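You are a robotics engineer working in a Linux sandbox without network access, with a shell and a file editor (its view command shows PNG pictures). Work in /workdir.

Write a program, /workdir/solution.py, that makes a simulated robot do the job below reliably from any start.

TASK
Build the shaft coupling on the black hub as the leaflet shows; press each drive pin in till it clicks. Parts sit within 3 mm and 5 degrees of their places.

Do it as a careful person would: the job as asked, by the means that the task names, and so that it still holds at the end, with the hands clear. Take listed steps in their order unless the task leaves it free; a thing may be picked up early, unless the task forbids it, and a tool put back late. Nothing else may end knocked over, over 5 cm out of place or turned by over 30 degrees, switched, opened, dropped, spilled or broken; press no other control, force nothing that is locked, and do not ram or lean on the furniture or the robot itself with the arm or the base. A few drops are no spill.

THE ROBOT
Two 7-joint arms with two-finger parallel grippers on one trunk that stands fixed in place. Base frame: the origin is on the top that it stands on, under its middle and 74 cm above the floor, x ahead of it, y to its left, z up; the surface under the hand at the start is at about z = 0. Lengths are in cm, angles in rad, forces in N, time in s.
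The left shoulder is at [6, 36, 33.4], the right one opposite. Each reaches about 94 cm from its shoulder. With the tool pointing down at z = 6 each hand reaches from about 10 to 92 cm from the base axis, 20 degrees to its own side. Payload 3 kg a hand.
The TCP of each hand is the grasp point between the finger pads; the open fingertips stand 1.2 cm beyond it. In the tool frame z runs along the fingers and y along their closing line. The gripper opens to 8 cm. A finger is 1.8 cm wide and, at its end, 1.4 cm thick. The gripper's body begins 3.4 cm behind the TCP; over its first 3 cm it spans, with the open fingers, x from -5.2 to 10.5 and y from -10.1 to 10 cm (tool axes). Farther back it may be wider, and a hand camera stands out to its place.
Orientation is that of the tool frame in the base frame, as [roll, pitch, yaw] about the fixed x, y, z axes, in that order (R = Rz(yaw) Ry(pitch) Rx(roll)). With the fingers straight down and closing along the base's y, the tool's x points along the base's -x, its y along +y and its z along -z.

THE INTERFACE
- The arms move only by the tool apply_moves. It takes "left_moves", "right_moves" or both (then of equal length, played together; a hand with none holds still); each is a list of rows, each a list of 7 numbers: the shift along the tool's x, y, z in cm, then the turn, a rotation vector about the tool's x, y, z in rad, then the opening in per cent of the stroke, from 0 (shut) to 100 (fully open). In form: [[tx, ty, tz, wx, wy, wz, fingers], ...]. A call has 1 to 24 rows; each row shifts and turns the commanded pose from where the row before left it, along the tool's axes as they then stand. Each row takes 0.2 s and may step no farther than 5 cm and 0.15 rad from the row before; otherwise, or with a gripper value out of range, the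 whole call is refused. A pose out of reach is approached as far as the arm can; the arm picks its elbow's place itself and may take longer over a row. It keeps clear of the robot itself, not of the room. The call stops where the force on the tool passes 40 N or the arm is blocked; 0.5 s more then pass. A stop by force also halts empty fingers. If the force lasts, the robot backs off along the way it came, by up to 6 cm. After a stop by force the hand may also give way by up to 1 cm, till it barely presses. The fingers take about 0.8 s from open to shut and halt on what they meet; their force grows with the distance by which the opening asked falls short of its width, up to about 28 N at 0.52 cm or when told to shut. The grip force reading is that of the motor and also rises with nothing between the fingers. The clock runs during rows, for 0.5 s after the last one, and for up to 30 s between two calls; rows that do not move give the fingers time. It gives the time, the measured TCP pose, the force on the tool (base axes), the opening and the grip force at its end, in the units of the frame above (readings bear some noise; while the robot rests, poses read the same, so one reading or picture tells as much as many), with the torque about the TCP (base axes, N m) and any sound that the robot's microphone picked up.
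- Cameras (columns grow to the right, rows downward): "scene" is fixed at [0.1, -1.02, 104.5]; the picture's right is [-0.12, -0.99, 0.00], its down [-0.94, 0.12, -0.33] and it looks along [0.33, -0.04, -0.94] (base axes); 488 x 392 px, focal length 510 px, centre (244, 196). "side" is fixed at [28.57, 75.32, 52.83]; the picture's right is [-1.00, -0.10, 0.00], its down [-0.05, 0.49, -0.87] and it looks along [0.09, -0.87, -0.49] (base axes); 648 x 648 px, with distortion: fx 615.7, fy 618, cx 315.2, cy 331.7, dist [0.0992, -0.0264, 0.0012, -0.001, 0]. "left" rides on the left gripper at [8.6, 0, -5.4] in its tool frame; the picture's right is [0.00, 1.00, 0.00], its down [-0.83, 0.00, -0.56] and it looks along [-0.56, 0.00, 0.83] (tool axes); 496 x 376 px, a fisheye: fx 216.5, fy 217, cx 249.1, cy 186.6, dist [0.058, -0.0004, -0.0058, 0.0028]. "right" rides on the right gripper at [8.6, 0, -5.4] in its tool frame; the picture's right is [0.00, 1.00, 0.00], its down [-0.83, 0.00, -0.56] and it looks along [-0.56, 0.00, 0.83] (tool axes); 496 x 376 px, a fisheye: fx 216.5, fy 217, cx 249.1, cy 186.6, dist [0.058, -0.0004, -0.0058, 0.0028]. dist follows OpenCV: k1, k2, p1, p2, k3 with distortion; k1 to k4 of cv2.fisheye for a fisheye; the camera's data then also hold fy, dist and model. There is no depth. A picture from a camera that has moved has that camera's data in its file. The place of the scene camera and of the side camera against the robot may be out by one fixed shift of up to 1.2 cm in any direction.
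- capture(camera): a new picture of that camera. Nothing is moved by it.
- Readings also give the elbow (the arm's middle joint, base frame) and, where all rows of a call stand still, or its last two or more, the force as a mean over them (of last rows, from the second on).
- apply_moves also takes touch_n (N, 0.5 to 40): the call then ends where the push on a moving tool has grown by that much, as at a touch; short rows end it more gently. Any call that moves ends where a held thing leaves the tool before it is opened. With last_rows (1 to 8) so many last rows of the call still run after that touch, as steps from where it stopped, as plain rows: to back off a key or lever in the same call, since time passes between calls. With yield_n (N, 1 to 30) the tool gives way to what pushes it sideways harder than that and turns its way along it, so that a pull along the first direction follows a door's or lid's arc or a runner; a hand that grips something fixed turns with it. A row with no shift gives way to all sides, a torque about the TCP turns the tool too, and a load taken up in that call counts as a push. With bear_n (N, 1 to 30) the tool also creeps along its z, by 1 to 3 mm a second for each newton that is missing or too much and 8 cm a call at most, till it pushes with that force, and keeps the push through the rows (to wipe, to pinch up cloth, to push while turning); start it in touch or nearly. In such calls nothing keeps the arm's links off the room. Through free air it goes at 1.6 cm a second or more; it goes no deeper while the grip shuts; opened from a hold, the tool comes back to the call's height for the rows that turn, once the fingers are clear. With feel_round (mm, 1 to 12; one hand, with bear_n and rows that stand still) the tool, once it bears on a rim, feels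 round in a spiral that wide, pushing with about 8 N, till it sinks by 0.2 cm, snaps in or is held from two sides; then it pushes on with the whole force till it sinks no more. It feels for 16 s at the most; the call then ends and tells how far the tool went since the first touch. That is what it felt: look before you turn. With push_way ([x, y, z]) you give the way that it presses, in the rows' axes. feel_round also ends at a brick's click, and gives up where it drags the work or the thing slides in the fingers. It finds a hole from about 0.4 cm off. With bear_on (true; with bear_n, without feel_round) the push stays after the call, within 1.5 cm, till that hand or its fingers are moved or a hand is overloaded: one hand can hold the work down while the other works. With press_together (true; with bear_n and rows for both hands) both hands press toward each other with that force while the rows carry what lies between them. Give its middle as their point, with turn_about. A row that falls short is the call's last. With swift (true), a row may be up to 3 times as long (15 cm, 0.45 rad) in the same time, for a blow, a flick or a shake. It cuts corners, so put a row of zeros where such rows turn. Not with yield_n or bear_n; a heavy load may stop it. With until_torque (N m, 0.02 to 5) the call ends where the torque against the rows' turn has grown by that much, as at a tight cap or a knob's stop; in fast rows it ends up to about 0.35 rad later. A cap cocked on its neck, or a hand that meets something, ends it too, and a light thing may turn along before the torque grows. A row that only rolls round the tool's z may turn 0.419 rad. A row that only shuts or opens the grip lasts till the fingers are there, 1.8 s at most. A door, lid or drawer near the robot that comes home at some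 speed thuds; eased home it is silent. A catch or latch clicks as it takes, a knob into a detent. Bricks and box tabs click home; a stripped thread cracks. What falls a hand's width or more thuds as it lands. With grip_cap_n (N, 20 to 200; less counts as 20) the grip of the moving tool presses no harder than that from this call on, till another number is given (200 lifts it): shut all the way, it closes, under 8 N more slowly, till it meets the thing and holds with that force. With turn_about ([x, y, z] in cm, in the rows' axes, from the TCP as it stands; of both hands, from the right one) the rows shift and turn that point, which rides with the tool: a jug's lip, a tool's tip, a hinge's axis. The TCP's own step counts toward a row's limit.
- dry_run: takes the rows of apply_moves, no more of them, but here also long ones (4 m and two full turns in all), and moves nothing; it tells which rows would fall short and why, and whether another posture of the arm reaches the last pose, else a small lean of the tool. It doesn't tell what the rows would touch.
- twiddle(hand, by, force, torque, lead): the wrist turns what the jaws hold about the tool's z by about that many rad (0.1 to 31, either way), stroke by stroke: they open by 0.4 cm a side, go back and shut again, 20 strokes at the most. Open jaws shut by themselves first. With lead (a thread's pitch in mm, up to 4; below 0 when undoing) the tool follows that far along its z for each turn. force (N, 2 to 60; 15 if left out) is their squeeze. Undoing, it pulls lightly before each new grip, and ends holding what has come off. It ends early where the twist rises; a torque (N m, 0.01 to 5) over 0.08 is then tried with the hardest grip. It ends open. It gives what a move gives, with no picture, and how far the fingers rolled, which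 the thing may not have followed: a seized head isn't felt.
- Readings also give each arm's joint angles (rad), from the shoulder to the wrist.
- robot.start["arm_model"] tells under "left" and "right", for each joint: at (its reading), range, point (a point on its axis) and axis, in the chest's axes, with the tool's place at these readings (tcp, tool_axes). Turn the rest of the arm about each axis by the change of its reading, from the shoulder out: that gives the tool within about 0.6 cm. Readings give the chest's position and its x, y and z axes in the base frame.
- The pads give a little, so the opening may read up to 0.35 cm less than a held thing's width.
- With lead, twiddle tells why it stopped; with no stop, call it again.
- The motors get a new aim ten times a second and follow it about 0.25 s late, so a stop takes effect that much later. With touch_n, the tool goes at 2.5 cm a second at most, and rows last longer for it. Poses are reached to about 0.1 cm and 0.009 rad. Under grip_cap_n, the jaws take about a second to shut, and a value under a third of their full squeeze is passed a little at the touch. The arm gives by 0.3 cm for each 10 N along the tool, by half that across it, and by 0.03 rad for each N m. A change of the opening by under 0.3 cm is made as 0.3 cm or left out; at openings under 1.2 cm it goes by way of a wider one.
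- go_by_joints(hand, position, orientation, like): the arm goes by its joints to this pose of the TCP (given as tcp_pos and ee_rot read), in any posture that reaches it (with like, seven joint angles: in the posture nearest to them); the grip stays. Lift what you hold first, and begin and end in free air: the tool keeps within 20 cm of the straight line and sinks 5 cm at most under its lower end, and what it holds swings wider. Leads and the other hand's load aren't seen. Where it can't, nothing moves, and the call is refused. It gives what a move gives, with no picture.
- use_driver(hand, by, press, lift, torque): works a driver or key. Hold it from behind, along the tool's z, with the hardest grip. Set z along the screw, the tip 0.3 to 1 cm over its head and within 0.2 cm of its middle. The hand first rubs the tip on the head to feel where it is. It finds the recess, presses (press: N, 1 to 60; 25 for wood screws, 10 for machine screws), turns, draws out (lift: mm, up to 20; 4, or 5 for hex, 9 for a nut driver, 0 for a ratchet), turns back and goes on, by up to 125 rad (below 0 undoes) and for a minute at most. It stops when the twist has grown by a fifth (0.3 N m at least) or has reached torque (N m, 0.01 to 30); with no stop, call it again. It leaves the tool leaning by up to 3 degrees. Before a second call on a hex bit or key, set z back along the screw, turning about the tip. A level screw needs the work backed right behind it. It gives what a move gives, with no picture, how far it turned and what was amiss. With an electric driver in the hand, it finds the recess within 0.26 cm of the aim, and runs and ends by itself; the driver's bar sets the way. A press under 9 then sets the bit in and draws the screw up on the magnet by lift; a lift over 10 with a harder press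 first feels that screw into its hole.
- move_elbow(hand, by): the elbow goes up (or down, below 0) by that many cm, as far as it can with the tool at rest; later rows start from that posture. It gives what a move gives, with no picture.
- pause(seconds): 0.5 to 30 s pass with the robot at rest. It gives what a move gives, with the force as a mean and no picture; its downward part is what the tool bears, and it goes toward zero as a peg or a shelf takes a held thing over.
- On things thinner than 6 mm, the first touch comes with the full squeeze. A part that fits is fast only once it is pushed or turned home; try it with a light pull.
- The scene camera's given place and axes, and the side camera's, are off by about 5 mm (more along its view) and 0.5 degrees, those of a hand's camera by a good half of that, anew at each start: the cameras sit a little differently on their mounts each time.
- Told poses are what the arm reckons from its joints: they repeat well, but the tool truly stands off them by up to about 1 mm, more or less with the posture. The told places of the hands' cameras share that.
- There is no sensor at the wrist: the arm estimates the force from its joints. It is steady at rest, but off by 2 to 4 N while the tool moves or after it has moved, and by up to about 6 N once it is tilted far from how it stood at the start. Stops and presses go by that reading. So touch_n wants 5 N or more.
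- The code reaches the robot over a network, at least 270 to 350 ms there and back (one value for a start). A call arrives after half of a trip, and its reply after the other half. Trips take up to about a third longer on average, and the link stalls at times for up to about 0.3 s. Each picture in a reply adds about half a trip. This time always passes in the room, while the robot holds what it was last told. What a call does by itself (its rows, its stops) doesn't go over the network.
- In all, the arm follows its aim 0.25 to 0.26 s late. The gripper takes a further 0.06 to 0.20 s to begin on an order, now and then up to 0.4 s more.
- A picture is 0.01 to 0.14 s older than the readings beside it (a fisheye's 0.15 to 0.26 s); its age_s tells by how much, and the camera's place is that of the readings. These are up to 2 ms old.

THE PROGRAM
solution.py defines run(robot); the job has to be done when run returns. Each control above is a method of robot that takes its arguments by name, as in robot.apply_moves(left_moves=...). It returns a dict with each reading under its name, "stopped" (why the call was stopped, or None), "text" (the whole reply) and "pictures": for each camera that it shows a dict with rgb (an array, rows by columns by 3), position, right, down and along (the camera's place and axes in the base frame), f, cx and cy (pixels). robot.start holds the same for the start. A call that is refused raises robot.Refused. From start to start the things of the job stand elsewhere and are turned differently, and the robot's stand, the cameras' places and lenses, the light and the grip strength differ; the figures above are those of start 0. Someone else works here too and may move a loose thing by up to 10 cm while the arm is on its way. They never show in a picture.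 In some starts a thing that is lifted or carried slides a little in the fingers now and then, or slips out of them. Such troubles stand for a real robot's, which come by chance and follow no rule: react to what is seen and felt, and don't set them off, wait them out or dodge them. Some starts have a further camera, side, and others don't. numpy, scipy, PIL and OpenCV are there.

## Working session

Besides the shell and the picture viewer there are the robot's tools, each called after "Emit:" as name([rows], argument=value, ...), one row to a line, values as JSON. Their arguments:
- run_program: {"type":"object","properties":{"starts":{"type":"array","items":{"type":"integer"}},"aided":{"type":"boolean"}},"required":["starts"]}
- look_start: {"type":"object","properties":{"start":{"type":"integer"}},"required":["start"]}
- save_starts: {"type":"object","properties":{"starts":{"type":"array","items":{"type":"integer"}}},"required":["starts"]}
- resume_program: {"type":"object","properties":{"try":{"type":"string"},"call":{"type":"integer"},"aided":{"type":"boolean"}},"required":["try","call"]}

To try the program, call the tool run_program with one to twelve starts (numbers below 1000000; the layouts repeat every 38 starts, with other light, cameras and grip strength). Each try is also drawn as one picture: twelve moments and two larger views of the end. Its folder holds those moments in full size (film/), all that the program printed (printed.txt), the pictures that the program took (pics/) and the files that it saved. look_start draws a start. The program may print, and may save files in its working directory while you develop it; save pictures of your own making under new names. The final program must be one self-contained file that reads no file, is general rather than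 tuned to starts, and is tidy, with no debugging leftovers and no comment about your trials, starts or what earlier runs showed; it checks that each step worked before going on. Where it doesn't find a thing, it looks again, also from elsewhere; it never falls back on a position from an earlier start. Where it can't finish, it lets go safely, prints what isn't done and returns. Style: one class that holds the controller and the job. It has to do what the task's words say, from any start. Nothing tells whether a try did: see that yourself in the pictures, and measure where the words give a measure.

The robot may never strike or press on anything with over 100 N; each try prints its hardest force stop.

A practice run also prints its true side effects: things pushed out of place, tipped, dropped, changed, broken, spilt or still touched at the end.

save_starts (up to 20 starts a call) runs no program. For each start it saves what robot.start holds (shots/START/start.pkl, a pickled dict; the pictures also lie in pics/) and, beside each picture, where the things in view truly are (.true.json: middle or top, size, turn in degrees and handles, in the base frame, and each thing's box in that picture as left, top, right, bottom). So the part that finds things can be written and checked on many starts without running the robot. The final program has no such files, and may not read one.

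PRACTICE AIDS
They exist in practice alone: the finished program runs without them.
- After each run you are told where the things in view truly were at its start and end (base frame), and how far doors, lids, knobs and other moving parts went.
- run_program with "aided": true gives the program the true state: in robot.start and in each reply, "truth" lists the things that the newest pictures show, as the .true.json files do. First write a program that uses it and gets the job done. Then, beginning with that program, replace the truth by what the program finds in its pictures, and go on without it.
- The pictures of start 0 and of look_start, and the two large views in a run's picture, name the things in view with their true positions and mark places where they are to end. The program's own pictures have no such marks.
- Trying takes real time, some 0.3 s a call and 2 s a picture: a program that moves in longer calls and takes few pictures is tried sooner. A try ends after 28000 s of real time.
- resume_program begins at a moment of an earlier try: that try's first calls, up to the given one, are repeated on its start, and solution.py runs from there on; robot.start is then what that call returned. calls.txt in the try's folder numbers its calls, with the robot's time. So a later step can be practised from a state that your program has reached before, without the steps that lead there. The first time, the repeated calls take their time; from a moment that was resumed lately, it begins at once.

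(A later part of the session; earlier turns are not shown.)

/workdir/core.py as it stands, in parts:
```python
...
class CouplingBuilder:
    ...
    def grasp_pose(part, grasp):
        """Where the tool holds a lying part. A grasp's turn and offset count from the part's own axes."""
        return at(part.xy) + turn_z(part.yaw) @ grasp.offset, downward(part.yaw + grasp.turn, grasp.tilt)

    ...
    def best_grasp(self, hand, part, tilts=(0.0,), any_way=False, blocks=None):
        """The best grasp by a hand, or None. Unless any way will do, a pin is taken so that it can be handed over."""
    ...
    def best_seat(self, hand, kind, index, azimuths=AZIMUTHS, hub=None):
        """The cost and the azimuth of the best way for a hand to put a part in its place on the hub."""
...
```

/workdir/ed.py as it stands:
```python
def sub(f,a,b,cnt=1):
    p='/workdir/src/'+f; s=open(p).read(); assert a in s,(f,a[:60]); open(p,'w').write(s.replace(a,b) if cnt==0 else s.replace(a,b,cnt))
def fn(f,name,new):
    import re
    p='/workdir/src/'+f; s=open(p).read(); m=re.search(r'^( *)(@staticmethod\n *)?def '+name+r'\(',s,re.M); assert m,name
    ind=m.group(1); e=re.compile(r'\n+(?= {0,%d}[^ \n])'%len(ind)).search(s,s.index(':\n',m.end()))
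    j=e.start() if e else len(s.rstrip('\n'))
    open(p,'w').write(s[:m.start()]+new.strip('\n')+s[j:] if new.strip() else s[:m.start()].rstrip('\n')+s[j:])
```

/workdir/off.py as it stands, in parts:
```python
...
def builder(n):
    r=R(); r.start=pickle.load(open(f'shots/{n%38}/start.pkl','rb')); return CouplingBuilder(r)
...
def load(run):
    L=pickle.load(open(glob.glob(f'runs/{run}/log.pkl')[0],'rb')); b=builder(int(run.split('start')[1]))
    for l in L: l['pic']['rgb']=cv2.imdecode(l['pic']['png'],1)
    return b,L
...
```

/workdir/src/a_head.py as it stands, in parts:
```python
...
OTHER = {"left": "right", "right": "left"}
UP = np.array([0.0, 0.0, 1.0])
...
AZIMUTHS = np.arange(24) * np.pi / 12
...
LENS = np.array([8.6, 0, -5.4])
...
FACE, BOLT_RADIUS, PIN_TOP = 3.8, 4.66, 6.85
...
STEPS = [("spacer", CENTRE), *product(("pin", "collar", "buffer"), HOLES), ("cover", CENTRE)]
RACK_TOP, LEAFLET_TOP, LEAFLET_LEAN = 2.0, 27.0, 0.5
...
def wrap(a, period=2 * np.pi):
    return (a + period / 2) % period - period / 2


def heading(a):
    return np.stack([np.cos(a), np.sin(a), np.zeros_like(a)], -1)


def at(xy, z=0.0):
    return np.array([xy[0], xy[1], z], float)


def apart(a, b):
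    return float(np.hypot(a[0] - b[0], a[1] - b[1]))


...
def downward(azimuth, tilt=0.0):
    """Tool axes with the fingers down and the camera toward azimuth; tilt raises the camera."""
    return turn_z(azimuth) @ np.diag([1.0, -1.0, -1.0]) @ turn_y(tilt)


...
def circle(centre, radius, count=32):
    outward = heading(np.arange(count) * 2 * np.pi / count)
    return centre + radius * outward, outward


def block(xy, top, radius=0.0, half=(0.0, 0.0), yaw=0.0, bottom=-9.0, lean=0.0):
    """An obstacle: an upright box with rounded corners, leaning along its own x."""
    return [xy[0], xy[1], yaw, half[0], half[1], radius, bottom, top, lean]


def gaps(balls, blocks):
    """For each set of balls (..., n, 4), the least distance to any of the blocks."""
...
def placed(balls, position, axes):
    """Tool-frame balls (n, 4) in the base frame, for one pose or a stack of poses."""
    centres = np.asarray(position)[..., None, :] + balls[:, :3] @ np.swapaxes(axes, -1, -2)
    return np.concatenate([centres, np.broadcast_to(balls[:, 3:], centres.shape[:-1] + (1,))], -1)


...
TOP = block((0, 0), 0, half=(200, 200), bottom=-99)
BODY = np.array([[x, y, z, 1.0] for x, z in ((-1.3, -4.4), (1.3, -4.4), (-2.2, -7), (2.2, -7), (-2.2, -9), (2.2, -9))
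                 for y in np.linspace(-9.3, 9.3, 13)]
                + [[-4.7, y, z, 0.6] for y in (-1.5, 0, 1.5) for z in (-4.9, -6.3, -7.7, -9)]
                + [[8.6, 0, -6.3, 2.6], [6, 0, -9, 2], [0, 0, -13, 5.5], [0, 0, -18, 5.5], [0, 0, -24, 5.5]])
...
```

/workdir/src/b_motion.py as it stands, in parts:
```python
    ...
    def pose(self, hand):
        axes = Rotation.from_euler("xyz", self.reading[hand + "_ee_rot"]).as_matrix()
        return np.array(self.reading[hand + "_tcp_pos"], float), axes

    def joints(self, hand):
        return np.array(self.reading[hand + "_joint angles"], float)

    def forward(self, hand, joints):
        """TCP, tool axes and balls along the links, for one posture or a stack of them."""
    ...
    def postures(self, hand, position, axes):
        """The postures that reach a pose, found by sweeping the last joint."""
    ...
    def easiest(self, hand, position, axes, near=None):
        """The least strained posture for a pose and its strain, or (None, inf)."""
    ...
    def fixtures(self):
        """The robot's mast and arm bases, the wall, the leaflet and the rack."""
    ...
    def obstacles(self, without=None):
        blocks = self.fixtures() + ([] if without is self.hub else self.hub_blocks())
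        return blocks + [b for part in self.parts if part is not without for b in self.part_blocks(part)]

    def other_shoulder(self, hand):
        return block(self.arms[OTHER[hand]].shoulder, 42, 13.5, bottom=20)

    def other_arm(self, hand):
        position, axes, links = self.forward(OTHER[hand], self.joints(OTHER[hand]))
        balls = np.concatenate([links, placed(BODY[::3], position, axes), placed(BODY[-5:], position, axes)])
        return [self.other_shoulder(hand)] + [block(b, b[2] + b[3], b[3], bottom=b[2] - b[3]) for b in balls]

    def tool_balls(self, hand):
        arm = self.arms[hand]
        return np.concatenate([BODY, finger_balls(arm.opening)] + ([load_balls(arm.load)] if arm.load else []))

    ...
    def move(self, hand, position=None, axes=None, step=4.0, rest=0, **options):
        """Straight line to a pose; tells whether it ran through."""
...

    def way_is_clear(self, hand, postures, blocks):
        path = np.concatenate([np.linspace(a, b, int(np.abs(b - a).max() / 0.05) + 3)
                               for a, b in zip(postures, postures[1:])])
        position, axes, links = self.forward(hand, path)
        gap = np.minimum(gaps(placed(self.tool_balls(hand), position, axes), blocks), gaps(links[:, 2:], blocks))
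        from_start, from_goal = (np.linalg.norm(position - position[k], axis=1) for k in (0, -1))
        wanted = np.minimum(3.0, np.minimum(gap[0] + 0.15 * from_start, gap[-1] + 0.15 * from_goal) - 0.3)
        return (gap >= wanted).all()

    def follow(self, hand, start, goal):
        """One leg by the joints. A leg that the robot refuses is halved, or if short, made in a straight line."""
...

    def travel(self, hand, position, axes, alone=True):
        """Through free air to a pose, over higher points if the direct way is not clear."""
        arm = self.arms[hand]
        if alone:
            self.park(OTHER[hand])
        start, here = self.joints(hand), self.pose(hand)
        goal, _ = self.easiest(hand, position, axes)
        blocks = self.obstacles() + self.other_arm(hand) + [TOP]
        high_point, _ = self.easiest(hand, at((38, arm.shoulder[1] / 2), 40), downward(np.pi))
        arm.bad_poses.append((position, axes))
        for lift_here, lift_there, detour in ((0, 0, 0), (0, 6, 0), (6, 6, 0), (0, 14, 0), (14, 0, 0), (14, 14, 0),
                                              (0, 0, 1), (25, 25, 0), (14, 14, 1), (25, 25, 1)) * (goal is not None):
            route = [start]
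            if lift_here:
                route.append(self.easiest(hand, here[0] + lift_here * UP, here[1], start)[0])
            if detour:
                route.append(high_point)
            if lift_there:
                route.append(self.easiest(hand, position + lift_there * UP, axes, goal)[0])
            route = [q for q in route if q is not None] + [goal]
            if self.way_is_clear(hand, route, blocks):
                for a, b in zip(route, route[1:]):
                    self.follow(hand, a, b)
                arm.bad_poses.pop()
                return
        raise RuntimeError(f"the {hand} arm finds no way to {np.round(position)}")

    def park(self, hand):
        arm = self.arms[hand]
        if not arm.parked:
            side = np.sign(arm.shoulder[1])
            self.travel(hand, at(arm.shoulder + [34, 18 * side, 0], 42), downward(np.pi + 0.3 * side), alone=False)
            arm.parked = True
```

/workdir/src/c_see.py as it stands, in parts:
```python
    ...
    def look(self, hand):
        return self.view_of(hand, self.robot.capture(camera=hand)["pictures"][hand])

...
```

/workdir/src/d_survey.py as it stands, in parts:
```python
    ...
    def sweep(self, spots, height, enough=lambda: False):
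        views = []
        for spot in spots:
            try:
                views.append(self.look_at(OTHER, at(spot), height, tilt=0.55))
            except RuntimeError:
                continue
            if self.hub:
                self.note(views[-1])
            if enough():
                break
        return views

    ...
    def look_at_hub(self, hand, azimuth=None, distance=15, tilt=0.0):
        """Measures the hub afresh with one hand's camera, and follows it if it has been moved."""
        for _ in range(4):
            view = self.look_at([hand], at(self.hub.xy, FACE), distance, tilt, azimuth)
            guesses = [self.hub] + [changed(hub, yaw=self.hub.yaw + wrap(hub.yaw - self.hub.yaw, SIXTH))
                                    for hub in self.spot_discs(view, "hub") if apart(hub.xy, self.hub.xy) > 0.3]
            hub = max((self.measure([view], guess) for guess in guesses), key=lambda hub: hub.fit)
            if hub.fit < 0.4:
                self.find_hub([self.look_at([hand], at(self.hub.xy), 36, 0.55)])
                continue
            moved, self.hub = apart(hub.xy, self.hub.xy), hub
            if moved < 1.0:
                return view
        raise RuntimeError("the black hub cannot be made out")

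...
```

```bash
cd /workdir; cat proxy.py exp.py off.py ed.py sh.sh; ls runs runs/013* | head -60
```

```text
import pickle, time, traceback
class Proxy:
    def __init__(s,robot):
        s._r=robot; s.start=robot.start; s.Refused=robot.Refused; s.out=open('out.txt','w',buffering=1); s.n=0; s.truth=robot.start.get('truth'); s.b=None; s.wall={}; s.t0=time.time()
    def watch(s,b):
        import copy
        s.b=b; s.L=[]; old=b.view_of; oldm=b.measure
        def view_of(hand,pic):
            p=dict(pic); p['png']=cv2.imencode('.png',p.pop('rgb'))[1]
            s.L.append(dict(n=s.n,who=s.who,hand=hand,pic=p,pose=b.pose(hand),opening=b.reading[hand+'_width'],truth=s.truth,state=copy.deepcopy({k:getattr(b,k) for k in('arms','parts','hub','stacks','rack','leaflet')})))
            return old(hand,pic)
        def measure(views,part):
            import sys
            r=oldm(views,part); f=sys._getframe(1); f=f.f_back if f.f_code.co_name[0]=='<' else f
            if f.f_code.co_name not in('spot_parts','find_hub'): s.note('     m',part.kind,len(views),r.xy.round(2),round(r.yaw,3),'rise',round(r.rise,2),'fit',round(r.fit,2),s.off(r))
            return r
        b.view_of=view_of; b.measure=measure
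    def off(s,r):
        if not s.truth: return ''
        t=min(s.truth,key=lambda t:apart(t['centre'],r.xy))
        return ('err',(r.xy-t['centre'][:2]).round(2).tolist()) if apart(t['centre'],r.xy)<1.5 else ''
    def save(s): s.note('WALL',s.wall,time.time()-s.t0,time.process_time(),time.ctime(s.t0)); pickle.dump(s.L,open('log.pkl','wb'))
    def note(s,*a): print(*a,file=s.out)
    def __getattr__(s,name):
        def f(**k):
            import sys
            fr=sys._getframe(1); who=[]
            while fr and fr.f_code.co_name not in('run','build'):
                if fr.f_code.co_name[0]!='<': who.append(fr.f_code.co_name)
                fr=fr.f_back
            who=s.who='/'.join(who[::-1])
            h=k.get('hand') or k.get('camera') or ('left' if 'left_moves' in k else 'right')
            t0=time.time()
            try: r=getattr(s._r,name)(**k)
            except s.Refused as e:
                s.note('   REFUSED',who,h,np.round(k.get('position',0),1),np.round(k.get('like',0),2),str(e)[:150]); raise
            s.wall[name]=s.wall.get(name,0)+time.time()-t0; s.n+=1; s.truth=r.get('truth',s.truth)
            if name=='capture': s.note(s.n,who,h,'PIC'); return r
            ex=[l[:170] for l in r['text'].split('\n') if not l.startswith(('left_','right_','chest','time','left joints','right joints','stops so','head pan'))]
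            if name=='dry_run': s.note(s.n,who,h,ex); return r
            s.note(s.n,r['time_s'],who,h[0],r[h+'_tcp_pos'],'F',r[h+'_contact_force'],'w',r[h+'_width'],r[h+'_grip_force'],*([np.round(r[h+'_joint angles'],1)] if name=='go_by_joints' else []),*ex,s.inhand(r,h))
            return r
        return f
    def inhand(s,r,h):
        if not s.truth or not s.b or not s.b.arms[h].load: return ''
        p=np.array(r[h+'_tcp_pos']); R=Rotation.from_euler('xyz',r[h+'_ee_rot']).as_matrix()
        t=min(s.truth,key=lambda t:np.linalg.norm(t['centre']-p))
        return f"<{t['name'][-6:]} {np.round(R.T@(t['centre']-p),2)} {t['tilt']}>" if np.linalg.norm(t['centre']-p)<4 else ''

def run(robot):
    robot=Proxy(robot); b=CouplingBuilder(robot); robot.watch(b)
    try: b.build()
    except Exception: robot.note(traceback.format_exc()); print(traceback.format_exc()[-400:])
    robot.save()
from core import *; from tools import *
import time,glob,collections
np.set_printoptions(precision=3,suppress=True,linewidth=170)
class R: pass
def builder(n):
    r=R(); r.start=pickle.load(open(f'shots/{n%38}/start.pkl','rb')); return CouplingBuilder(r)
def view(b,l):
    b.reading=dict(b.reading); h=l['hand']; b.reading[h+'_tcp_pos']=l['pose'][0]; b.reading[h+'_ee_rot']=Rotation.from_matrix(l['pose'][1]).as_euler('xyz'); b.reading[h+'_width']=l['opening']
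    return b.view_of(h,l['pic'])
def draw(v,outs,rgb,k=3):
    im=cv2.resize(rgb[...,::-1],None,fx=k,fy=k,interpolation=cv2.INTER_CUBIC)
    for o in outs:
        for u in project(v,o[1]): cv2.circle(im,tuple(((u+.5)*k-.5).round().astype(int).tolist()),1,(255,0,255),-1)
    return im
def mosaic(b,V,z=0,cell=1/6):
    x,y=np.meshgrid(np.arange(80,-5,-cell),np.arange(62,-62,-cell),indexing='ij'); P=np.dstack([x,y,0*x+z]); best=np.full(x.shape,1e9); im=np.zeros(P.shape)
    for v in V:
        c=np.moveaxis(sample(v,project(v,P)),0,-1); d=np.linalg.norm(P-v.position,axis=-1); d[~np.isfinite(c[...,0])]=1e9
        m=d<best; best[m]=d[m]; im[m]=c[m]
    im=np.clip(im*[80,98,83],0,255).astype(np.uint8)[...,::-1].copy()
    for k in b.obstacles():
        g=gaps(np.c_[P.reshape(-1,3)+[0,0,.1],np.zeros(x.size)][:,None],[k]).reshape(x.shape)
        cs,_=cv2.findContours((g<0).astype(np.uint8),cv2.RETR_LIST,cv2.CHAIN_APPROX_NONE); cv2.drawContours(im,cs,-1,(255,0,255),1)
    return im
def load(run):
    L=pickle.load(open(glob.glob(f'runs/{run}/log.pkl')[0],'rb')); b=builder(int(run.split('start')[1]))
    for l in L: l['pic']['rgb']=cv2.imdecode(l['pic']['png'],1)
    return b,L
def restore(b,l):
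    import copy
    for k,x in copy.deepcopy(l['state']).items(): setattr(b,k,x)
    return view(b,l)
def sub(f,a,b,cnt=1):
    p='/workdir/src/'+f; s=open(p).read(); assert a in s,(f,a[:60]); open(p,'w').write(s.replace(a,b) if cnt==0 else s.replace(a,b,cnt))
def fn(f,name,new):
    import re
    p='/workdir/src/'+f; s=open(p).read(); m=re.search(r'^( *)(@staticmethod\n *)?def '+name+r'\(',s,re.M); assert m,name
    ind=m.group(1); e=re.compile(r'\n+(?= {0,%d}[^ \n])'%len(ind)).search(s,s.index(':\n',m.end()))
    j=e.start() if e else len(s.rstrip('\n'))
    open(p,'w').write(s[:m.start()]+new.strip('\n')+s[j:] if new.strip() else s[:m.start()].rstrip('\n')+s[j:])
#!/bin/bash
# sh.sh run from to : compact log lines between call numbers
awk -v a=$2 -v b=$3 '{ if ($1 ~ /^[0-9]+$/) n=$1; if (n>=a && n<=b) print }' runs/$1/out.txt | sed -e 's/stopped in row \([0-9]*\) ([a-z ]*): the force on the tool changed.*/TOUCH@\1/' -e 's#persist/##; s#fit/##; s#/move##; s#look_at_hub/look_at#hub#; s#travel/follow#go#; s#set_fingers#f#; s#, #,#g; s/it found no way there; nothing moved//' | cut -c1-${4:-190}
runs:
003_start0
004_start0
005_start0
006_start0
007_start1
007_start2
007_start3
007_start4
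007_start5
007_start6
007_start7
007_start8
008_start0
009_start0
010_start10
010_start2
010_start3
010_start9
011_start0
012_start0
013_start0
013_start3
013_start9

runs/013_start0:
calls.txt
film
film.png
log.pkl
out.txt
pics
printed.txt
solution.py

runs/013_start3:
calls.txt
film
film.png
log.pkl
out.txt
pics
printed.txt
solution.py

runs/013_start9:
calls.txt
film
film.png
log.pkl
out.txt
pics
printed.txt
solution.py
```

View /workdir/start0/pics/000_scene.png

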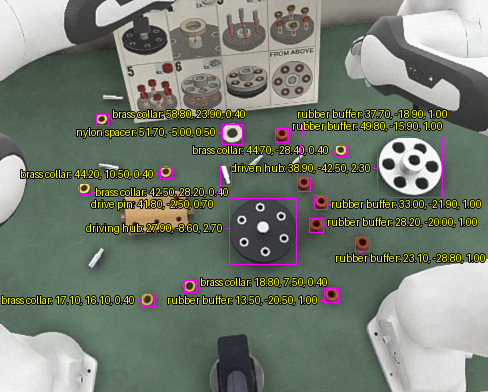

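```bash
cd /workdir; grep -h -i "feel\|felt\|sank" runs/*/out.txt | cut -c1-420 | head -12; echo; grep -h "REFUSED\|out of reach" runs/01[0-3]*/out.txt | cut -c1-330 | tail -22
```

```text
85 189.8 persist/fit/seat/move r [32.9, -8.61, 7.06] F [0.2, 0.5, 1.2] w 1.3 27.9 the right tool went since the first touch: [0.39, -0.09, -1.03] stopped in row 5 (right hand): it sank and bears again, or is held from two sides; the commanded pose is now the measured one 
116 230.2 persist/fit/seat/move r [20.53, 2.42, 5.34] F [-0.7, -0.1, 1.5] w 4.35 39.8 the right tool went since the first touch: [-0.03, -0.06, -1.37] stopped in row 5 (right hand): it sank and bears again, or is held from two sides; the commanded pose is now the measured one <spacer [0.13 0.02 1.04] 0>
159 331.1 persist/fit/seat/move r [25.33, 2.91, 6.58] F [0.2, -0.6, 1.6] w 1.29 40.1 the right tool went since the first touch: [0.06, -0.24, -0.64] heard: snap stopped in row 5 (right hand): it sank and bears again, or is held from two sides; the commanded pose is now the measured one 
217 457.7 persist/fit/seat/move r [17.69, 5.98, 6.96] F [-2.5, -0.1, 0.9] w 1.29 40.0 the right tool went since the first touch: [-0.03, -0.04, -0.91] stopped in row 5 (right hand): it sank and bears again, or is held from two sides; the commanded pose is now the measured one 
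280 608.6 persist/fit/seat/move r [15.92, 1.57, 6.73] F [-1.1, 0.3, 1.6] w 1.29 39.8 the right tool went since the first touch: [-0.24, -0.17, -1.24] stopped in row 5 (right hand): it sank and bears again, or is held from two sides; the commanded pose is now the measured one 
75 177.1 persist/fit/seat/move r [17.97, 14.76, 5.95] F [0.5, 0.2, 1.7] w 4.45 30.4 the right tool went since the first touch: [0.01, -0.09, -0.34] stopped in row 5 (right hand): it sank and bears again, or is held from two sides; the commanded pose is now the measured one <spacer [-0.14  0.04  0.85] 17>
132 306.1 persist/fit/seat/move r [22.96, 14.67, 6.66] F [0.4, -0.9, 2.4] w 1.3 32.3 the right tool went since the first touch: [0.45, -0.1, -1.15] stopped in row 5 (right hand): it sank and bears again, or is held from two sides; the commanded pose is now the measured one 
161 378.8 persist/fit/seat/move r [20.29, 19.36, 6.87] F [0.0, 0.2, 2.2] w 1.31 31.6 the right tool went since the first touch: [-0.04, 0.53, -0.95] stopped in row 5 (right hand): it sank and bears again, or is held from two sides; the commanded pose is now the measured one <ve pin [ 0.38 -0.01  1.67] 5>
195 460.4 persist/fit/seat/move r [20.32, 19.22, 6.89] F [-0.1, -1.0, 1.0] w 1.31 32.0 the right tool went since the first touch: [-0.01, 0.36, -1.12] stopped in row 5 (right hand): it sank and bears again, or is held from two sides; the commanded pose is now the measured one <ve pin [0.34 0.01 1.89] 2>
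229 541.6 persist/fit/seat/move r [20.34, 19.26, 6.84] F [0.5, -1.4, 1.2] w 1.31 31.8 the right tool went since the first touch: [0.02, 0.38, -1.11] stopped in row 5 (right hand): it sank and bears again, or is held from two sides; the commanded pose is now the measured one <ve pin [0.38 0.03 1.84] 2>
263 627.0 persist/fit/seat/move r [20.35, 19.26, 6.8] F [-0.5, -0.6, 3.2] w 1.31 31.2 the right tool went since the first touch: [0.01, 0.48, -1.16] stopped in row 5 (right hand): it sank and bears again, or is held from two sides; the commanded pose is now the measured one <ve pin [0.37 0.04 1.8 ] 2>
297 710.1 persist/fit/seat/move r [20.34, 19.19, 6.81] F [0.3, -0.9, 1.3] w 1.31 31.4 the right tool went since the first touch: [0.06, 0.33, -1.12] stopped in row 5 (right hand): it sank and bears again, or is held from two sides; the commanded pose is now the measured one <ve pin [0.3  0.02 1.81] 2>

   REFUSED persist/fit/pick/look_at/travel/follow right [ 21.7 -12.2  12.6] [ 2.08 -1.5  -1.56  2.95 -1.55  1.5  -1.78] it found no way there; nothing moved
   REFUSED persist/fit/pick/look_at/travel/follow/follow right [ 21.7 -12.2  12.6] [ 2.08 -1.5  -1.56  2.95 -1.55  1.5  -1.78] it found no way there; nothing moved
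   REFUSED persist/fit/seat/look_at_hub/look_at/travel/follow right [23.2 14.7 13. ] [ 1.2   0.29  0.04  2.28 -0.02  0.58  1.29] it found no way there; nothing moved
   REFUSED persist/fit/seat/look_at_hub/look_at/travel/follow right [22.6 17.4 13. ] [ 1.34  0.34 -0.07  2.19  0.04  0.61  0.75] it found no way there; nothing moved
   REFUSED persist/fit/seat/look_at_hub/look_at/travel/follow right [22.6 17.4 13. ] [ 1.34  0.34 -0.07  2.19  0.04  0.61  0.75] it found no way there; nothing moved
   REFUSED persist/fit/seat/look_at_hub/look_at/travel/follow right [22.6 17.4 13. ] [ 1.34  0.34 -0.07  2.19  0.04  0.61  0.75] it found no way there; nothing moved
   REFUSED persist/fit/seat/look_at_hub/look_at/travel/follow right [22.6 17.4 13. ] [ 1.34  0.34 -0.07  2.19  0.04  0.61  0.75] it found no way there; nothing moved
   REFUSED persist/fit/seat/look_at_hub/look_at/travel/follow right [22.6 17.3 13. ] [ 1.34  0.34 -0.07  2.19  0.04  0.61  0.75] it found no way there; nothing moved
   REFUSED persist/fit/seat/look_at_hub/look_at/travel/follow right [22.6 17.4 13. ] [ 1.34  0.34 -0.07  2.19  0.04  0.61  0.75] it found no way there; nothing moved
   REFUSED persist/fit/seat/look_at_hub/look_at/travel/follow right [22.6 17.4 13. ] [ 1.34  0.34 -0.07  2.19  0.04  0.61  0.75] it found no way there; nothing moved
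   REFUSED persist/fit/seat/look_at_hub/look_at/travel/follow right [22.5 17.4 13. ] [ 1.34  0.34 -0.07  2.19  0.04  0.61  0.75] it found no way there; nothing moved
   REFUSED persist/fit/seat/travel/follow right [15.7 19.  12.6] [ 1.47  0.35 -0.07  2.19  0.04  0.6  -0.7 ] it found no way there; nothing moved
   REFUSED persist/fit/seat/travel/follow/follow right [15.7 19.  12.6] [ 1.47  0.35 -0.07  2.19  0.04  0.6  -0.7 ] it found no way there; nothing moved
   REFUSED persist/fit/seat/travel/follow/follow/follow right [15.7 19.  12.6] [ 1.47  0.35 -0.07  2.19  0.04  0.6  -0.7 ] it found no way there; nothing moved
   REFUSED persist/fit/seat/travel/follow/follow/follow/follow right [15.7 19.  12.6] [ 1.47  0.35 -0.07  2.19  0.04  0.6  -0.7 ] it found no way there; nothing moved
   REFUSED persist/fit/seat/look_at_hub/look_at/travel/follow right [22.6 17.4 13. ] [ 1.34  0.34 -0.07  2.19  0.04  0.61  0.75] it found no way there; nothing moved
   REFUSED persist/fit/seat/travel/follow right [15.7 19.  12.6] [ 1.47  0.35 -0.07  2.19  0.04  0.6  -0.7 ] it found no way there; nothing moved
   REFUSED persist/fit/seat/travel/follow/follow right [15.7 19.  12.6] [ 1.47  0.35 -0.07  2.19  0.04  0.6  -0.7 ] it found no way there; nothing moved
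   REFUSED persist/fit/seat/travel/follow/follow/follow right [15.7 19.  12.6] [ 1.47  0.35 -0.07  2.19  0.04  0.6  -0.7 ] it found no way there; nothing moved
   REFUSED persist/fit/seat/travel/follow/follow/follow/follow right [15.7 19.  12.6] [ 1.47  0.35 -0.07  2.19  0.04  0.6  -0.7 ] it found no way there; nothing moved
439 1061.2 persist/fit/seat/rise_to/move r [15.51, 19.35, 7.09] F [-0.1, 2.3, -3.7] w 1.31 31.5 right hand out of reach, approached as far as the arm can: row 1 (row 1: the arm would meet the other arm; short by 0.7 cm and 0.0 rad) 
440 1062.3 persist/recover/rise_to/move r [15.52, 19.35, 7.14] F [0.1, 1.0, -3.6] w 1.31 31.9 right hand out of reach, approached as far as the arm can: row 1 (row 1: the arm would meet the other arm; short by 2.0 cm and 0.0 rad) 
```

```bash
cd /workdir; cat > t.py <<'E'
from off import *
import json
for n in range(38):
    T={}
    for f in glob.glob(f'shots/{n}/pics/*.true.json'):
        d=json.load(open(f)); d=d if isinstance(d,list) else d.get('things',d)
        for t in d: T[t['name']]=t
    b=builder(n)
    h=[t for k,t in T.items() if 'driving' in k][0]; c=[t for k,t in T.items() if 'driven' in k]
    xy=np.array(h['centre'][:2])
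    print(n,xy,'cover',c[0]['centre'][:2] if c else None,[round(apart(a.shoulder,xy)) for a in b.arms.values()],b.arms['left'].shoulder.round(1))
E
python3 t.py
```

```text
0 [27.9 -8.6] cover [38.9, -42.5] [50, 35] [ 6.  36.  33.4]
1 [17.7 14.2] cover [40.1, -9.2] [25, 52] [ 6.  36.  33.4]
2 [31.7 -9.2] cover [42.2, -36.5] [52, 37] [ 6.  36.  33.4]
3 [14.8  1.9] cover [28.8, -37.3] [35, 39] [ 6.  36.  33.4]
4 [29.   5.4] cover [39.8, -17.3] [38, 47] [ 6.  36.  33.4]
5 [27. 12.] cover [39.7, -20.5] [32, 52] [ 6.  36.  33.4]
6 [33.1  2.4] cover [46.5, -19.7] [43, 47] [ 6.  36.  33.4]
7 [31.8 -0.7] cover [47.1, -22.2] [45, 44] [ 6.  36.  33.4]
8 [20.6 12. ] cover [41.2, -8.1] [28, 50] [ 6.  36.  33.4]
9 [16.6 19.1] cover [43.2, -20.4] [20, 56] [ 6.  36.  33.4]
10 [32.9  0.2] cover [46.7, -17.3] [45, 45] [ 6.  36.  33.4]
11 [16.9  0.9] cover [45.6, -31.4] [37, 38] [ 6.  36.  33.4]
12 [33.4 10.7] cover [47.2, -16.6] [37, 54] [ 6.  36.  33.4]
13 [16.1  8.6] cover [34.5, -9.0] [29, 46] [ 6.  36.  33.4]
14 [15.6 -0.3] cover [44.9, -18.1] [38, 37] [ 6.  36.  33.4]
15 [19.3  2.6] cover [48.9, -20.1] [36, 41] [ 6.  36.  33.4]
16 [32. -3.] cover [41.2, -30.4] [47, 42] [ 6.  36.  33.4]
17 [32.  2.] cover [43.8, -18.5] [43, 46] [ 6.  36.  33.4]
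18 [24.4  2.5] cover [45.1, -27.9] [38, 43] [ 6.  36.  33.4]
19 [13.9  2.7] cover [39.1, -23.9] [34, 39] [ 6.  36.  33.4]
20 [31.2 -8. ] cover [41.2, -41.2] [51, 38] [ 6.  36.  33.4]
21 [32.  2.] cover [37.2, -14.1] [43, 46] [ 6.  36.  33.4]
22 [21.7  6.7] cover [42.1, -0.5] [33, 46] [ 6.  36.  33.4]
23 [29.3 11.3] cover [32.3, -13.5] [34, 53] [ 6.  36.  33.4]
24 [32.1 11.4] cover [48.1, 6.7] [36, 54] [ 6.  36.  33.4]
25 [ 24.6 -10.6] cover [30.2, -41.0] [50, 31] [ 6.  36.  33.4]
26 [ 35.5 -10.3] cover [44.4, -36.4] [55, 39] [ 6.  36.  33.4]
27 [26.2  6.6] cover [40.9, -19.7] [36, 47] [ 6.  36.  33.4]
28 [18.7  5.4] cover [34.8, -22.7] [33, 43] [ 6.  36.  33.4]
29 [31.8  2.9] cover [45.9, -19.6] [42, 47] [ 6.  36.  33.4]
30 [34.7  0.7] cover [42.2, -31.3] [46, 47] [ 6.  36.  33.4]
31 [28.4 -3.2] cover [42.9, -38.4] [45, 40] [ 6.  36.  33.4]
32 [32.8  0.1] cover [48.3, -12.2] [45, 45] [ 6.  36.  33.4]
33 [32.9 -0.4] cover [44.3, -21.6] [45, 45] [ 6.  36.  33.4]
34 [25.  10.3] cover [45.8, -13.1] [32, 50] [ 6.  36.  33.4]
35 [22.9  0.2] cover [37.5, -20.3] [40, 40] [ 6.  36.  33.4]
36 [29.8  9. ] cover [44.4, -18.3] [36, 51] [ 6.  36.  33.4]
37 [25.3  1.9] cover [37.7, -29.4] [39, 43] [ 6.  36.  33.4]
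```

```bash
cd /workdir; cat > t.py <<'E'
from off import *
b=builder(0); b.leaflet=block((90,0),LEAFLET_TOP,half=(20,20))
t=time.time()
for x in (14,17,20,23,26,30):
    row=[]
    for y in (0,4,8,12,16,20):
        hub=Record(kind='hub',xy=np.array([x,y],float),yaw=0.2); b.hub=hub
        row.append('%4.1f/%4.1f'%tuple(max(b.best_seat(h,k,i,hub=hub)[0] for k,i in STEPS if k in('collar','cover')) for h in OTHER))
    print(x,*row,sep='   ')
print(time.time()-t)
E
python3 t.py
```

```text
14    inf/ inf    inf/ inf    inf/ inf    inf/ 2.7    inf/ inf    inf/ inf
17    inf/ inf    inf/ inf    inf/ 2.9    inf/ 2.6    inf/ inf    inf/ inf
20    3.4/ 3.4    4.9/ 3.1    inf/ 2.4    inf/ 2.3    inf/ 3.5    inf/ inf
23    3.0/ 3.7    3.4/ 2.5    inf/ 2.4    inf/ 2.3    inf/ 2.6    inf/ inf
26    3.9/ 3.0    3.1/ 2.4    4.4/ 2.3    inf/ 2.3    inf/ 2.3    inf/ 2.6
30    2.6/ 3.0    2.9/ 2.4    3.2/ 2.1    4.6/ 2.1    inf/ 2.2    inf/ 2.3
7.073004245758057
```

```bash
cd /workdir; cat > t.py <<'E'
from off import *
import json
P=[]
for n in range(38):
    T={}
    for f in glob.glob(f'shots/{n}/pics/*.true.json'):
        d=json.load(open(f)); d=d if isinstance(d,list) else d.get('things',d)
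        for t in d: T[t['name'],tuple(t['centre'])]=t
    for (k,c),t in T.items(): P.append((n,k,c[0],c[1]))
im=np.full((85*8,130*8,3),255,np.uint8)
col={'collar':(0,180,220),'buffer':(0,0,200),'pin':(200,0,0),'spacer':(0,160,0),'driving':(0,0,0),'driven':(150,150,150)}
uv=lambda x,y:(int((65-y)*8),int((80-x)*8))
for x in range(0,80,10): cv2.line(im,uv(x,-65),uv(x,65),(225,225,225)); cv2.putText(im,str(x),uv(x,64),0,.4,(0,0,0))
for y in range(-60,61,10): cv2.line(im,uv(-5,y),uv(80,y),(225,225,225)); cv2.putText(im,str(y),uv(76,y),0,.4,(0,0,0))
for n,k,x,y in P:
    c=[v for kk,v in col.items() if kk in k]
    cv2.circle(im,uv(x,y),3,c[0] if c else (255,0,255),-1)
for s in(1,-1):
    for r in (13,20,28): cv2.circle(im,uv(6,36*s),r*8,(100,100,100))
cv2.imwrite('v/a.png',im); print(collections.Counter(k for _,k,_,_ in P))
b=builder(0); print(b.arms['left'].low,b.arms['left'].high)
E
python3 t.py
```

```text
Counter({'brass collar': 228, 'rubber buffer': 228, 'driving hub': 38, 'nylon spacer': 38, 'driven hub': 38, 'drive pin': 38})
[-2.862 -1.728 -2.862  0.105 -2.862 -0.576 -3.648] [2.862 1.728 2.862 3.037 2.862 3.124 2.077]
```

View /workdir/v/a.png

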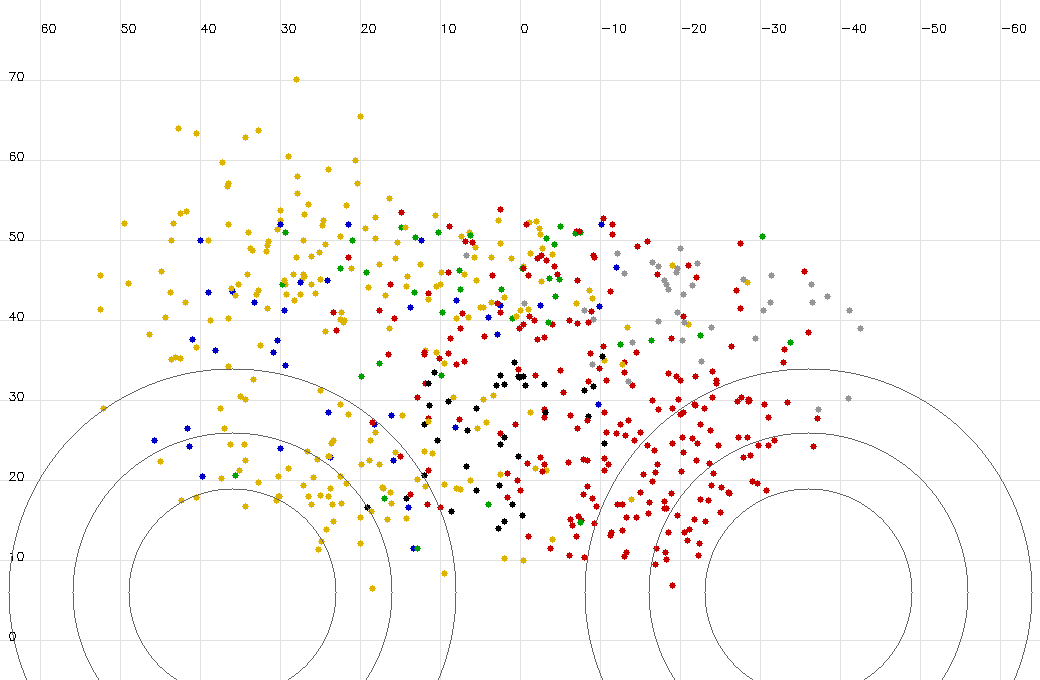

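```bash
cd /workdir; cat > t.py <<'E'
from off import *
b=builder(0); b.leaflet=block((90,0),LEAFLET_TOP,half=(20,20)); b.hub=None
sh=b.arms['left'].shoulder
for ang in (-1.55,-1.0,-.4,.5):
  for r in (11,13,16,19,22,25,28):
    xy=sh[:2]+r*heading(ang)[:2]; p=Record(kind='collar',xy=xy,yaw=0.); out=[]
    for h in OTHER:
        for tilts in ((0,),(.25,),(.5,),(.75,),(.95,)):
            g=b.best_grasp(h,p,tilts,True,b.fixtures())
            if g:
                pos,ax=b.grasp_pose(p,g); q,s=b.easiest(h,pos+6*UP,ax); out.append('%s%.2f:%.1f(%.1f)'%(h[0],g.tilt,s,abs(q[2])))
    print(ang,r,xy.round(0),*out)
E
python3 t.py
```

```text
-1.55 11 [ 6. 25.]
-1.55 13 [ 6. 23.]
-1.55 16 [ 6. 20.] l0.75:1.5(0.6)
-1.55 19 [ 6. 17.] l0.00:5.9(1.3) l0.25:5.8(0.4) l0.50:3.6(1.4) l0.75:1.6(0.8) r0.25:0.9(0.7) r0.50:0.6(0.3) r0.75:0.7(0.2)
-1.55 22 [ 6. 14.] l0.00:5.4(1.0) l0.25:4.0(0.6) l0.50:4.4(0.4) l0.75:5.5(0.4) r0.00:0.3(0.4) r0.25:0.1(0.1) r0.50:0.2(0.1) r0.75:0.3(0.1)
-1.55 25 [ 7. 11.] l0.50:3.7(0.7) l0.75:4.1(0.6) r0.50:0.1(0.2) r0.75:0.2(0.1)
-1.55 28 [7. 8.] l0.50:2.0(0.1) l0.75:1.8(0.0) r0.50:0.2(0.2) r0.75:0.2(0.2)
-1.0 11 [12. 27.]
-1.0 13 [13. 25.] l0.75:3.7(1.4)
-1.0 16 [15. 23.] l0.75:1.1(0.2)
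-1.0 19 [16. 20.] l0.00:5.9(1.2) l0.25:5.5(0.6) l0.50:3.7(1.4) l0.75:0.7(0.1) r0.25:0.0(0.1) r0.50:0.1(0.1) r0.75:0.2(0.2)
-1.0 22 [18. 17.] l0.00:5.4(1.1) l0.25:4.0(0.0) l0.50:1.1(0.1) l0.75:0.5(0.2) r0.00:0.0(0.0) r0.25:0.0(0.0) r0.50:0.0(0.1) r0.75:0.0(0.0)
-1.0 25 [20. 15.] l0.00:5.2(1.0) l0.25:3.8(1.5) l0.50:0.7(0.1) l0.75:0.2(0.1) r0.00:0.0(0.0) r0.25:0.0(0.1) r0.50:0.0(0.0) r0.75:0.0(0.0)
-1.0 28 [21. 12.] l0.00:4.0(1.5) l0.25:1.0(0.1) l0.50:0.4(0.2) l0.75:0.1(0.1) r0.00:0.0(0.0) r0.25:0.0(0.0) r0.50:0.0(0.0) r0.75:0.0(0.0)
-0.4 11 [16. 32.]
-0.4 13 [18. 31.] l0.75:3.4(1.3)
-0.4 16 [21. 30.] l0.25:5.9(0.7) l0.75:1.6(0.7)
-0.4 19 [24. 29.] l0.00:5.9(1.2) l0.25:5.3(0.5) l0.50:3.6(1.4) l0.75:0.7(0.1) r0.25:0.0(0.0) r0.50:0.0(0.0) r0.75:0.1(0.2)
-0.4 22 [26. 27.] l0.00:5.4(1.1) l0.25:3.7(0.2) l0.50:1.0(0.1) l0.75:0.4(0.0) r0.00:0.0(0.0) r0.25:0.0(0.0) r0.50:0.0(0.0) r0.75:0.1(0.1)
-0.4 25 [29. 26.] l0.00:5.2(1.0) l0.25:3.8(1.5) l0.50:0.7(0.2) l0.75:0.2(0.0) r0.00:0.0(0.0) r0.25:0.0(0.0) r0.50:0.0(0.1) r0.75:0.1(0.2)
-0.4 28 [32. 25.] l0.00:4.0(1.5) l0.25:1.2(0.4) l0.50:0.4(0.1) l0.75:0.1(0.0) r0.00:0.0(0.0) r0.25:0.0(0.0) r0.50:0.0(0.0) r0.75:0.1(0.2)
0.5 11 [16. 41.]
0.5 13 [17. 42.] l0.75:3.7(1.4)
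0.5 16 [20. 44.] l0.75:1.1(0.1)
0.5 19 [23. 45.] l0.00:5.9(1.2) l0.25:5.6(0.6) l0.50:3.7(1.4) l0.75:0.8(0.1)
0.5 22 [25. 47.] l0.00:5.4(1.1) l0.25:3.8(0.0) l0.50:1.1(0.2) l0.75:0.5(0.2)
0.5 25 [28. 48.] l0.00:5.2(1.0) l0.25:3.8(1.5) l0.50:0.7(0.0) l0.75:0.2(0.1) r0.75:1.1(0.6)
0.5 28 [31. 49.] l0.00:4.1(1.5) l0.25:1.1(0.3) l0.50:0.4(0.2) l0.75:0.1(0.1)
```

```bash
cd /workdir; cp -r src src_v1; cat > e1.py <<'E'
from ed import *
fn('b_motion.py','costs','''
    def costs(self, hand, positions, axes, fingers, blocks, approach=6.0):
        """How awkward it is to come along the fingers into each of the poses; inf where it cannot be done."""
        blocks = blocks + [self.other_shoulder(hand)]
        way = [positions - back * axes[:, :, 2] for back in np.arange(0, approach + 1, 2.0)]
        finger_gap = np.min([gaps(placed(fingers, point, axes), blocks) for point in way[:3]], 0)
        body_gap = np.min([gaps(placed(BODY, point, axes), blocks + [TOP]) for point in way[::2]], 0)
        possible = (finger_gap > 0.12) & (body_gap > 0.5)
        for position, turned in self.arms[hand].bad_poses:
            possible &= (np.linalg.norm(positions - position, axis=1) > 7) | (np.abs(axes - turned).max((1, 2)) > 0.2)
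        costs = np.where(possible, 3 * np.maximum(0, 1 - finger_gap) + np.maximum(0, 2 - body_gap), np.inf)
        for points in way[::3]:
            for k in np.flatnonzero(np.isfinite(costs)):
                q, strain = self.easiest(hand, points[k], axes[k])
                clear = q is not None and gaps(self.forward(hand, q)[2][2:], self.fixtures() + blocks[-1:]) > 0.3
                costs[k] += strain / len(way[::3]) if clear and q[2] ** 2 + 0.5 * q[4] ** 2 < 1.5 else np.inf
        return costs
''')
fn('b_motion.py','rise_to','''
    def withdraw(self, hand, z):
        """Back along the fingers up to a height."""
        position, axes = self.arms[hand].aim
        back = -axes[:, 2] if axes[2, 2] < -0.5 else UP
        if position[2] < z and not self.move(hand, position + back * (z - position[2]) / back[2], step=2.5):
            raise RuntimeError(f"the {hand} hand is caught on something")
''')
fn('b_motion.py','way_is_clear','''
    def way_is_clear(self, hand, postures, blocks, room):
        """Whether a way by the joints keeps so much room; less will do near ends that have less."""
        path = np.concatenate([np.linspace(a, b, int(np.abs(b - a).max() / 0.03) + 3)
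                               for a, b in zip(postures, postures[1:])])
        position, axes, links = self.forward(hand, path)
        from_start, from_goal = (np.linalg.norm(position - position[k], axis=1) for k in (0, -1))
        for balls in (placed(self.tool_balls(hand), position, axes), links[:, 2:]):
            gap = gaps(balls, blocks)
            near_ends = np.minimum(gap[0] + room / 20 * from_start, gap[-1] + room / 20 * from_goal) - 0.3
            if (gap < np.minimum(room, near_ends)).any():
                return False
        return True
''')
fn('b_motion.py','travel','''
    def travel(self, hand, position, axes, alone=True):
        """Through free air to a pose, over higher points if the direct way is not clear."""
        arm = self.arms[hand]
        if alone:
            self.park(OTHER[hand])
        start, here = self.joints(hand), self.pose(hand)
        goal, _ = self.easiest(hand, position, axes)
        blocks = self.obstacles() + self.other_arm(hand) + [TOP]
        high_point, _ = self.easiest(hand, at((38, arm.shoulder[1] / 2), 34), downward(np.pi))
        low_ways = (0, 0, False), (0, 6, False), (6, 0, False), (6, 6, False)
        high_ways = (0, 14, False), (14, 0, False), (14, 14, False), (0, 0, True), (14, 14, True), (25, 25, True)
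        ways = [*product((3.0, 1.5), low_ways), *product((3.0, 1.5), high_ways), *product([0.6], low_ways + high_ways)]
        arm.bad_poses.append((position, axes))
        for room, (back_here, back_there, detour) in ways * (goal is not None):
            route = [start]
            if back_here:
                route.append(self.easiest(hand, here[0] - back_here * here[1][:, 2], here[1], start)[0])
            if detour:
                route.append(high_point)
            if back_there:
                route.append(self.easiest(hand, position - back_there * axes[:, 2], axes, goal)[0])
            route = [q for q in route if q is not None] + [goal]
            if self.way_is_clear(hand, route, blocks, room):
                for a, b in zip(route, route[1:]):
                    self.follow(hand, a, b)
                arm.bad_poses.pop()
                return
        raise RuntimeError(f"the {hand} arm finds no way to {np.round(position)}")
''')
fn('c_see.py','look_at','''
    def look_at(self, hands, target, distance, tilt=0.0, azimuth=None, aim=0.22):
        """Takes a picture of a point, as nearly from the wanted pose as the arms allow.

        `aim` is the angle between the fingers and the line of sight."""
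        azimuths = AZIMUTHS + (azimuth or 0.0)
        if any(self.arms[hand].load and self.arms[hand].load.kind == "cover" for hand in hands):
            aim = 0.0
        for more_tilt, farther in ((0, 1), (0, 1.3), (0.3, 1.1), (0.3, 1.5), (0.6, 1.2), (0.6, 1.7), (-0.4, 1.5)):
            axes = downward(azimuths, tilt + more_tilt)
            positions = target - axes @ (LENS + distance * farther * np.array([-np.sin(aim), 0, np.cos(aim)]))
            options = []
            for hand in hands:
                costs = self.costs(hand, positions, axes, self.tool_balls(hand)[len(BODY):] + [0, 0, 0, 1],
                                   self.obstacles() + [TOP], approach=0)
                costs += (azimuth is not None) * 8 * np.abs(wrap(AZIMUTHS))
                options += [(cost + apart(self.arms[hand].shoulder, target) / 20, hand, k)
                            for k, cost in enumerate(costs) if np.isfinite(cost)]
            for _, hand, k in sorted(options)[:1]:
                self.travel(hand, positions[k], axes[k])
                return self.look(hand)
        raise RuntimeError(f"no hand can look at {np.round(target)}")
''')
sub('d_survey.py','at(spot), height, tilt=0.55)','at(spot), height, tilt=0.55, aim=0.55)')
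sub('d_survey.py','self.look_at([hand], at(self.hub.xy, FACE), distance, tilt, azimuth)','self.look_at([hand], at(self.hub.xy, FACE), distance, tilt, azimuth, max(tilt, 0.22))')
sub('d_survey.py','at(self.hub.xy), 36, 0.55)','at(self.hub.xy), 36, 0.55, aim=0.55)')
for f in('d_survey.py','f_handle.py','g_job.py'): sub(f,'rise_to','withdraw',0)
E
python3 e1.py; ./build.sh; sed -i 's/((0,),(.25,),(.5,),(.75,),(.95,))/((0,),(.25,),(.5,),(.65,),(.8,),(.9,))/' t.py; python3 t.py
```

```text
-1.55 11 [ 6. 25.]
-1.55 13 [ 6. 23.]
-1.55 16 [ 6. 20.] l0.65:3.4(1.3) l0.80:1.5(0.7) r0.50:0.7(0.7) r0.65:0.8(0.3) r0.80:1.0(0.3)
-1.55 19 [ 6. 17.] l0.50:3.6(1.4) l0.65:3.6(1.2) l0.80:1.4(0.5) r0.25:0.9(0.7) r0.50:0.6(0.3) r0.65:0.6(0.3) r0.80:0.7(0.4)
-1.55 22 [ 6. 14.] l0.80:1.6(0.6) r0.00:0.3(0.4) r0.25:0.1(0.1) r0.50:0.2(0.1) r0.65:0.2(0.2) r0.80:0.3(0.2)
-1.55 25 [ 7. 11.] l0.65:3.1(1.2) l0.80:1.4(0.1) r0.50:0.1(0.2) r0.65:0.1(0.2) r0.80:0.2(0.1)
-1.55 28 [7. 8.] l0.65:4.0(1.2) l0.80:1.3(0.3) r0.50:0.2(0.2) r0.65:0.3(0.1) r0.80:0.1(0.1)
-1.0 11 [12. 27.]
-1.0 13 [13. 25.] l0.80:3.5(1.4) r0.80:0.5(0.4)
-1.0 16 [15. 23.] l0.65:3.4(1.4) l0.80:1.1(0.5) r0.25:0.1(0.2) r0.50:0.3(0.2) r0.65:0.2(0.2) r0.80:0.3(0.2)
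-1.0 19 [16. 20.] l0.50:3.8(1.5) l0.65:2.9(1.4) l0.80:0.7(0.2) r0.25:0.0(0.1) r0.50:0.1(0.1) r0.65:0.2(0.1) r0.80:0.1(0.1)
-1.0 22 [18. 17.] l0.50:1.2(0.4) l0.65:0.7(0.3) l0.80:0.4(0.1) r0.00:0.0(0.0) r0.25:0.0(0.0) r0.50:0.0(0.1) r0.65:0.0(0.0) r0.80:0.0(0.0)
-1.0 25 [20. 15.] l0.50:0.9(0.5) l0.65:0.4(0.2) l0.80:0.2(0.1) r0.00:0.0(0.0) r0.25:0.0(0.1) r0.50:0.0(0.0) r0.65:0.0(0.0) r0.80:0.0(0.0)
-1.0 28 [21. 12.] l0.25:1.0(0.3) l0.50:0.4(0.2) l0.65:0.2(0.1) l0.80:0.0(0.1) r0.00:0.0(0.0) r0.25:0.0(0.0) r0.50:0.0(0.0) r0.65:0.0(0.1) r0.80:0.0(0.1)
-0.4 11 [16. 32.]
-0.4 13 [18. 31.] l0.80:3.1(1.3) r0.80:0.2(0.2)
-0.4 16 [21. 30.] l0.65:3.4(1.4) l0.80:1.0(0.2) r0.50:0.0(0.1) r0.65:0.1(0.2) r0.80:0.2(0.2)
-0.4 19 [24. 29.] l0.50:3.6(1.4) l0.65:1.0(0.1) l0.80:0.6(0.1) r0.25:0.0(0.0) r0.50:0.0(0.0) r0.65:0.1(0.2) r0.80:0.2(0.3)
-0.4 22 [26. 27.] l0.50:1.0(0.1) l0.65:0.6(0.1) l0.80:0.4(0.1) r0.00:0.0(0.0) r0.25:0.0(0.0) r0.50:0.0(0.1) r0.65:0.1(0.1) r0.80:0.2(0.2)
-0.4 25 [29. 26.] l0.50:0.7(0.2) l0.65:0.4(0.0) l0.80:0.2(0.0) r0.00:0.0(0.0) r0.25:0.0(0.0) r0.50:0.0(0.0) r0.65:0.1(0.1) r0.80:0.2(0.2)
-0.4 28 [32. 25.] l0.25:1.3(0.6) l0.50:0.4(0.1) l0.65:0.2(0.0) l0.80:0.0(0.0) r0.00:0.0(0.0) r0.25:0.0(0.0) r0.50:0.0(0.1) r0.65:0.1(0.2) r0.80:0.2(0.3)
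0.5 11 [16. 41.]
0.5 13 [17. 42.] l0.80:3.2(1.3) r0.80:0.4(0.2)
0.5 16 [20. 44.] l0.65:3.4(1.4) l0.80:1.1(0.4) r0.80:0.3(0.3)
0.5 19 [23. 45.] l0.50:3.7(1.4) l0.65:2.9(1.4) l0.80:0.6(0.2) r0.80:0.4(0.3)
0.5 22 [25. 47.] l0.50:1.2(0.4) l0.65:0.8(0.4) l0.80:0.4(0.2) r0.50:2.8(0.7) r0.65:0.5(0.5) r0.80:0.5(0.4)
0.5 25 [28. 48.] l0.50:1.0(0.6) l0.65:0.4(0.2) l0.80:0.2(0.1) r0.65:1.0(0.5) r0.80:1.1(0.6)
0.5 28 [31. 49.] l0.25:1.2(0.5) l0.50:0.4(0.2) l0.65:0.2(0.1) l0.80:0.1(0.1)
```

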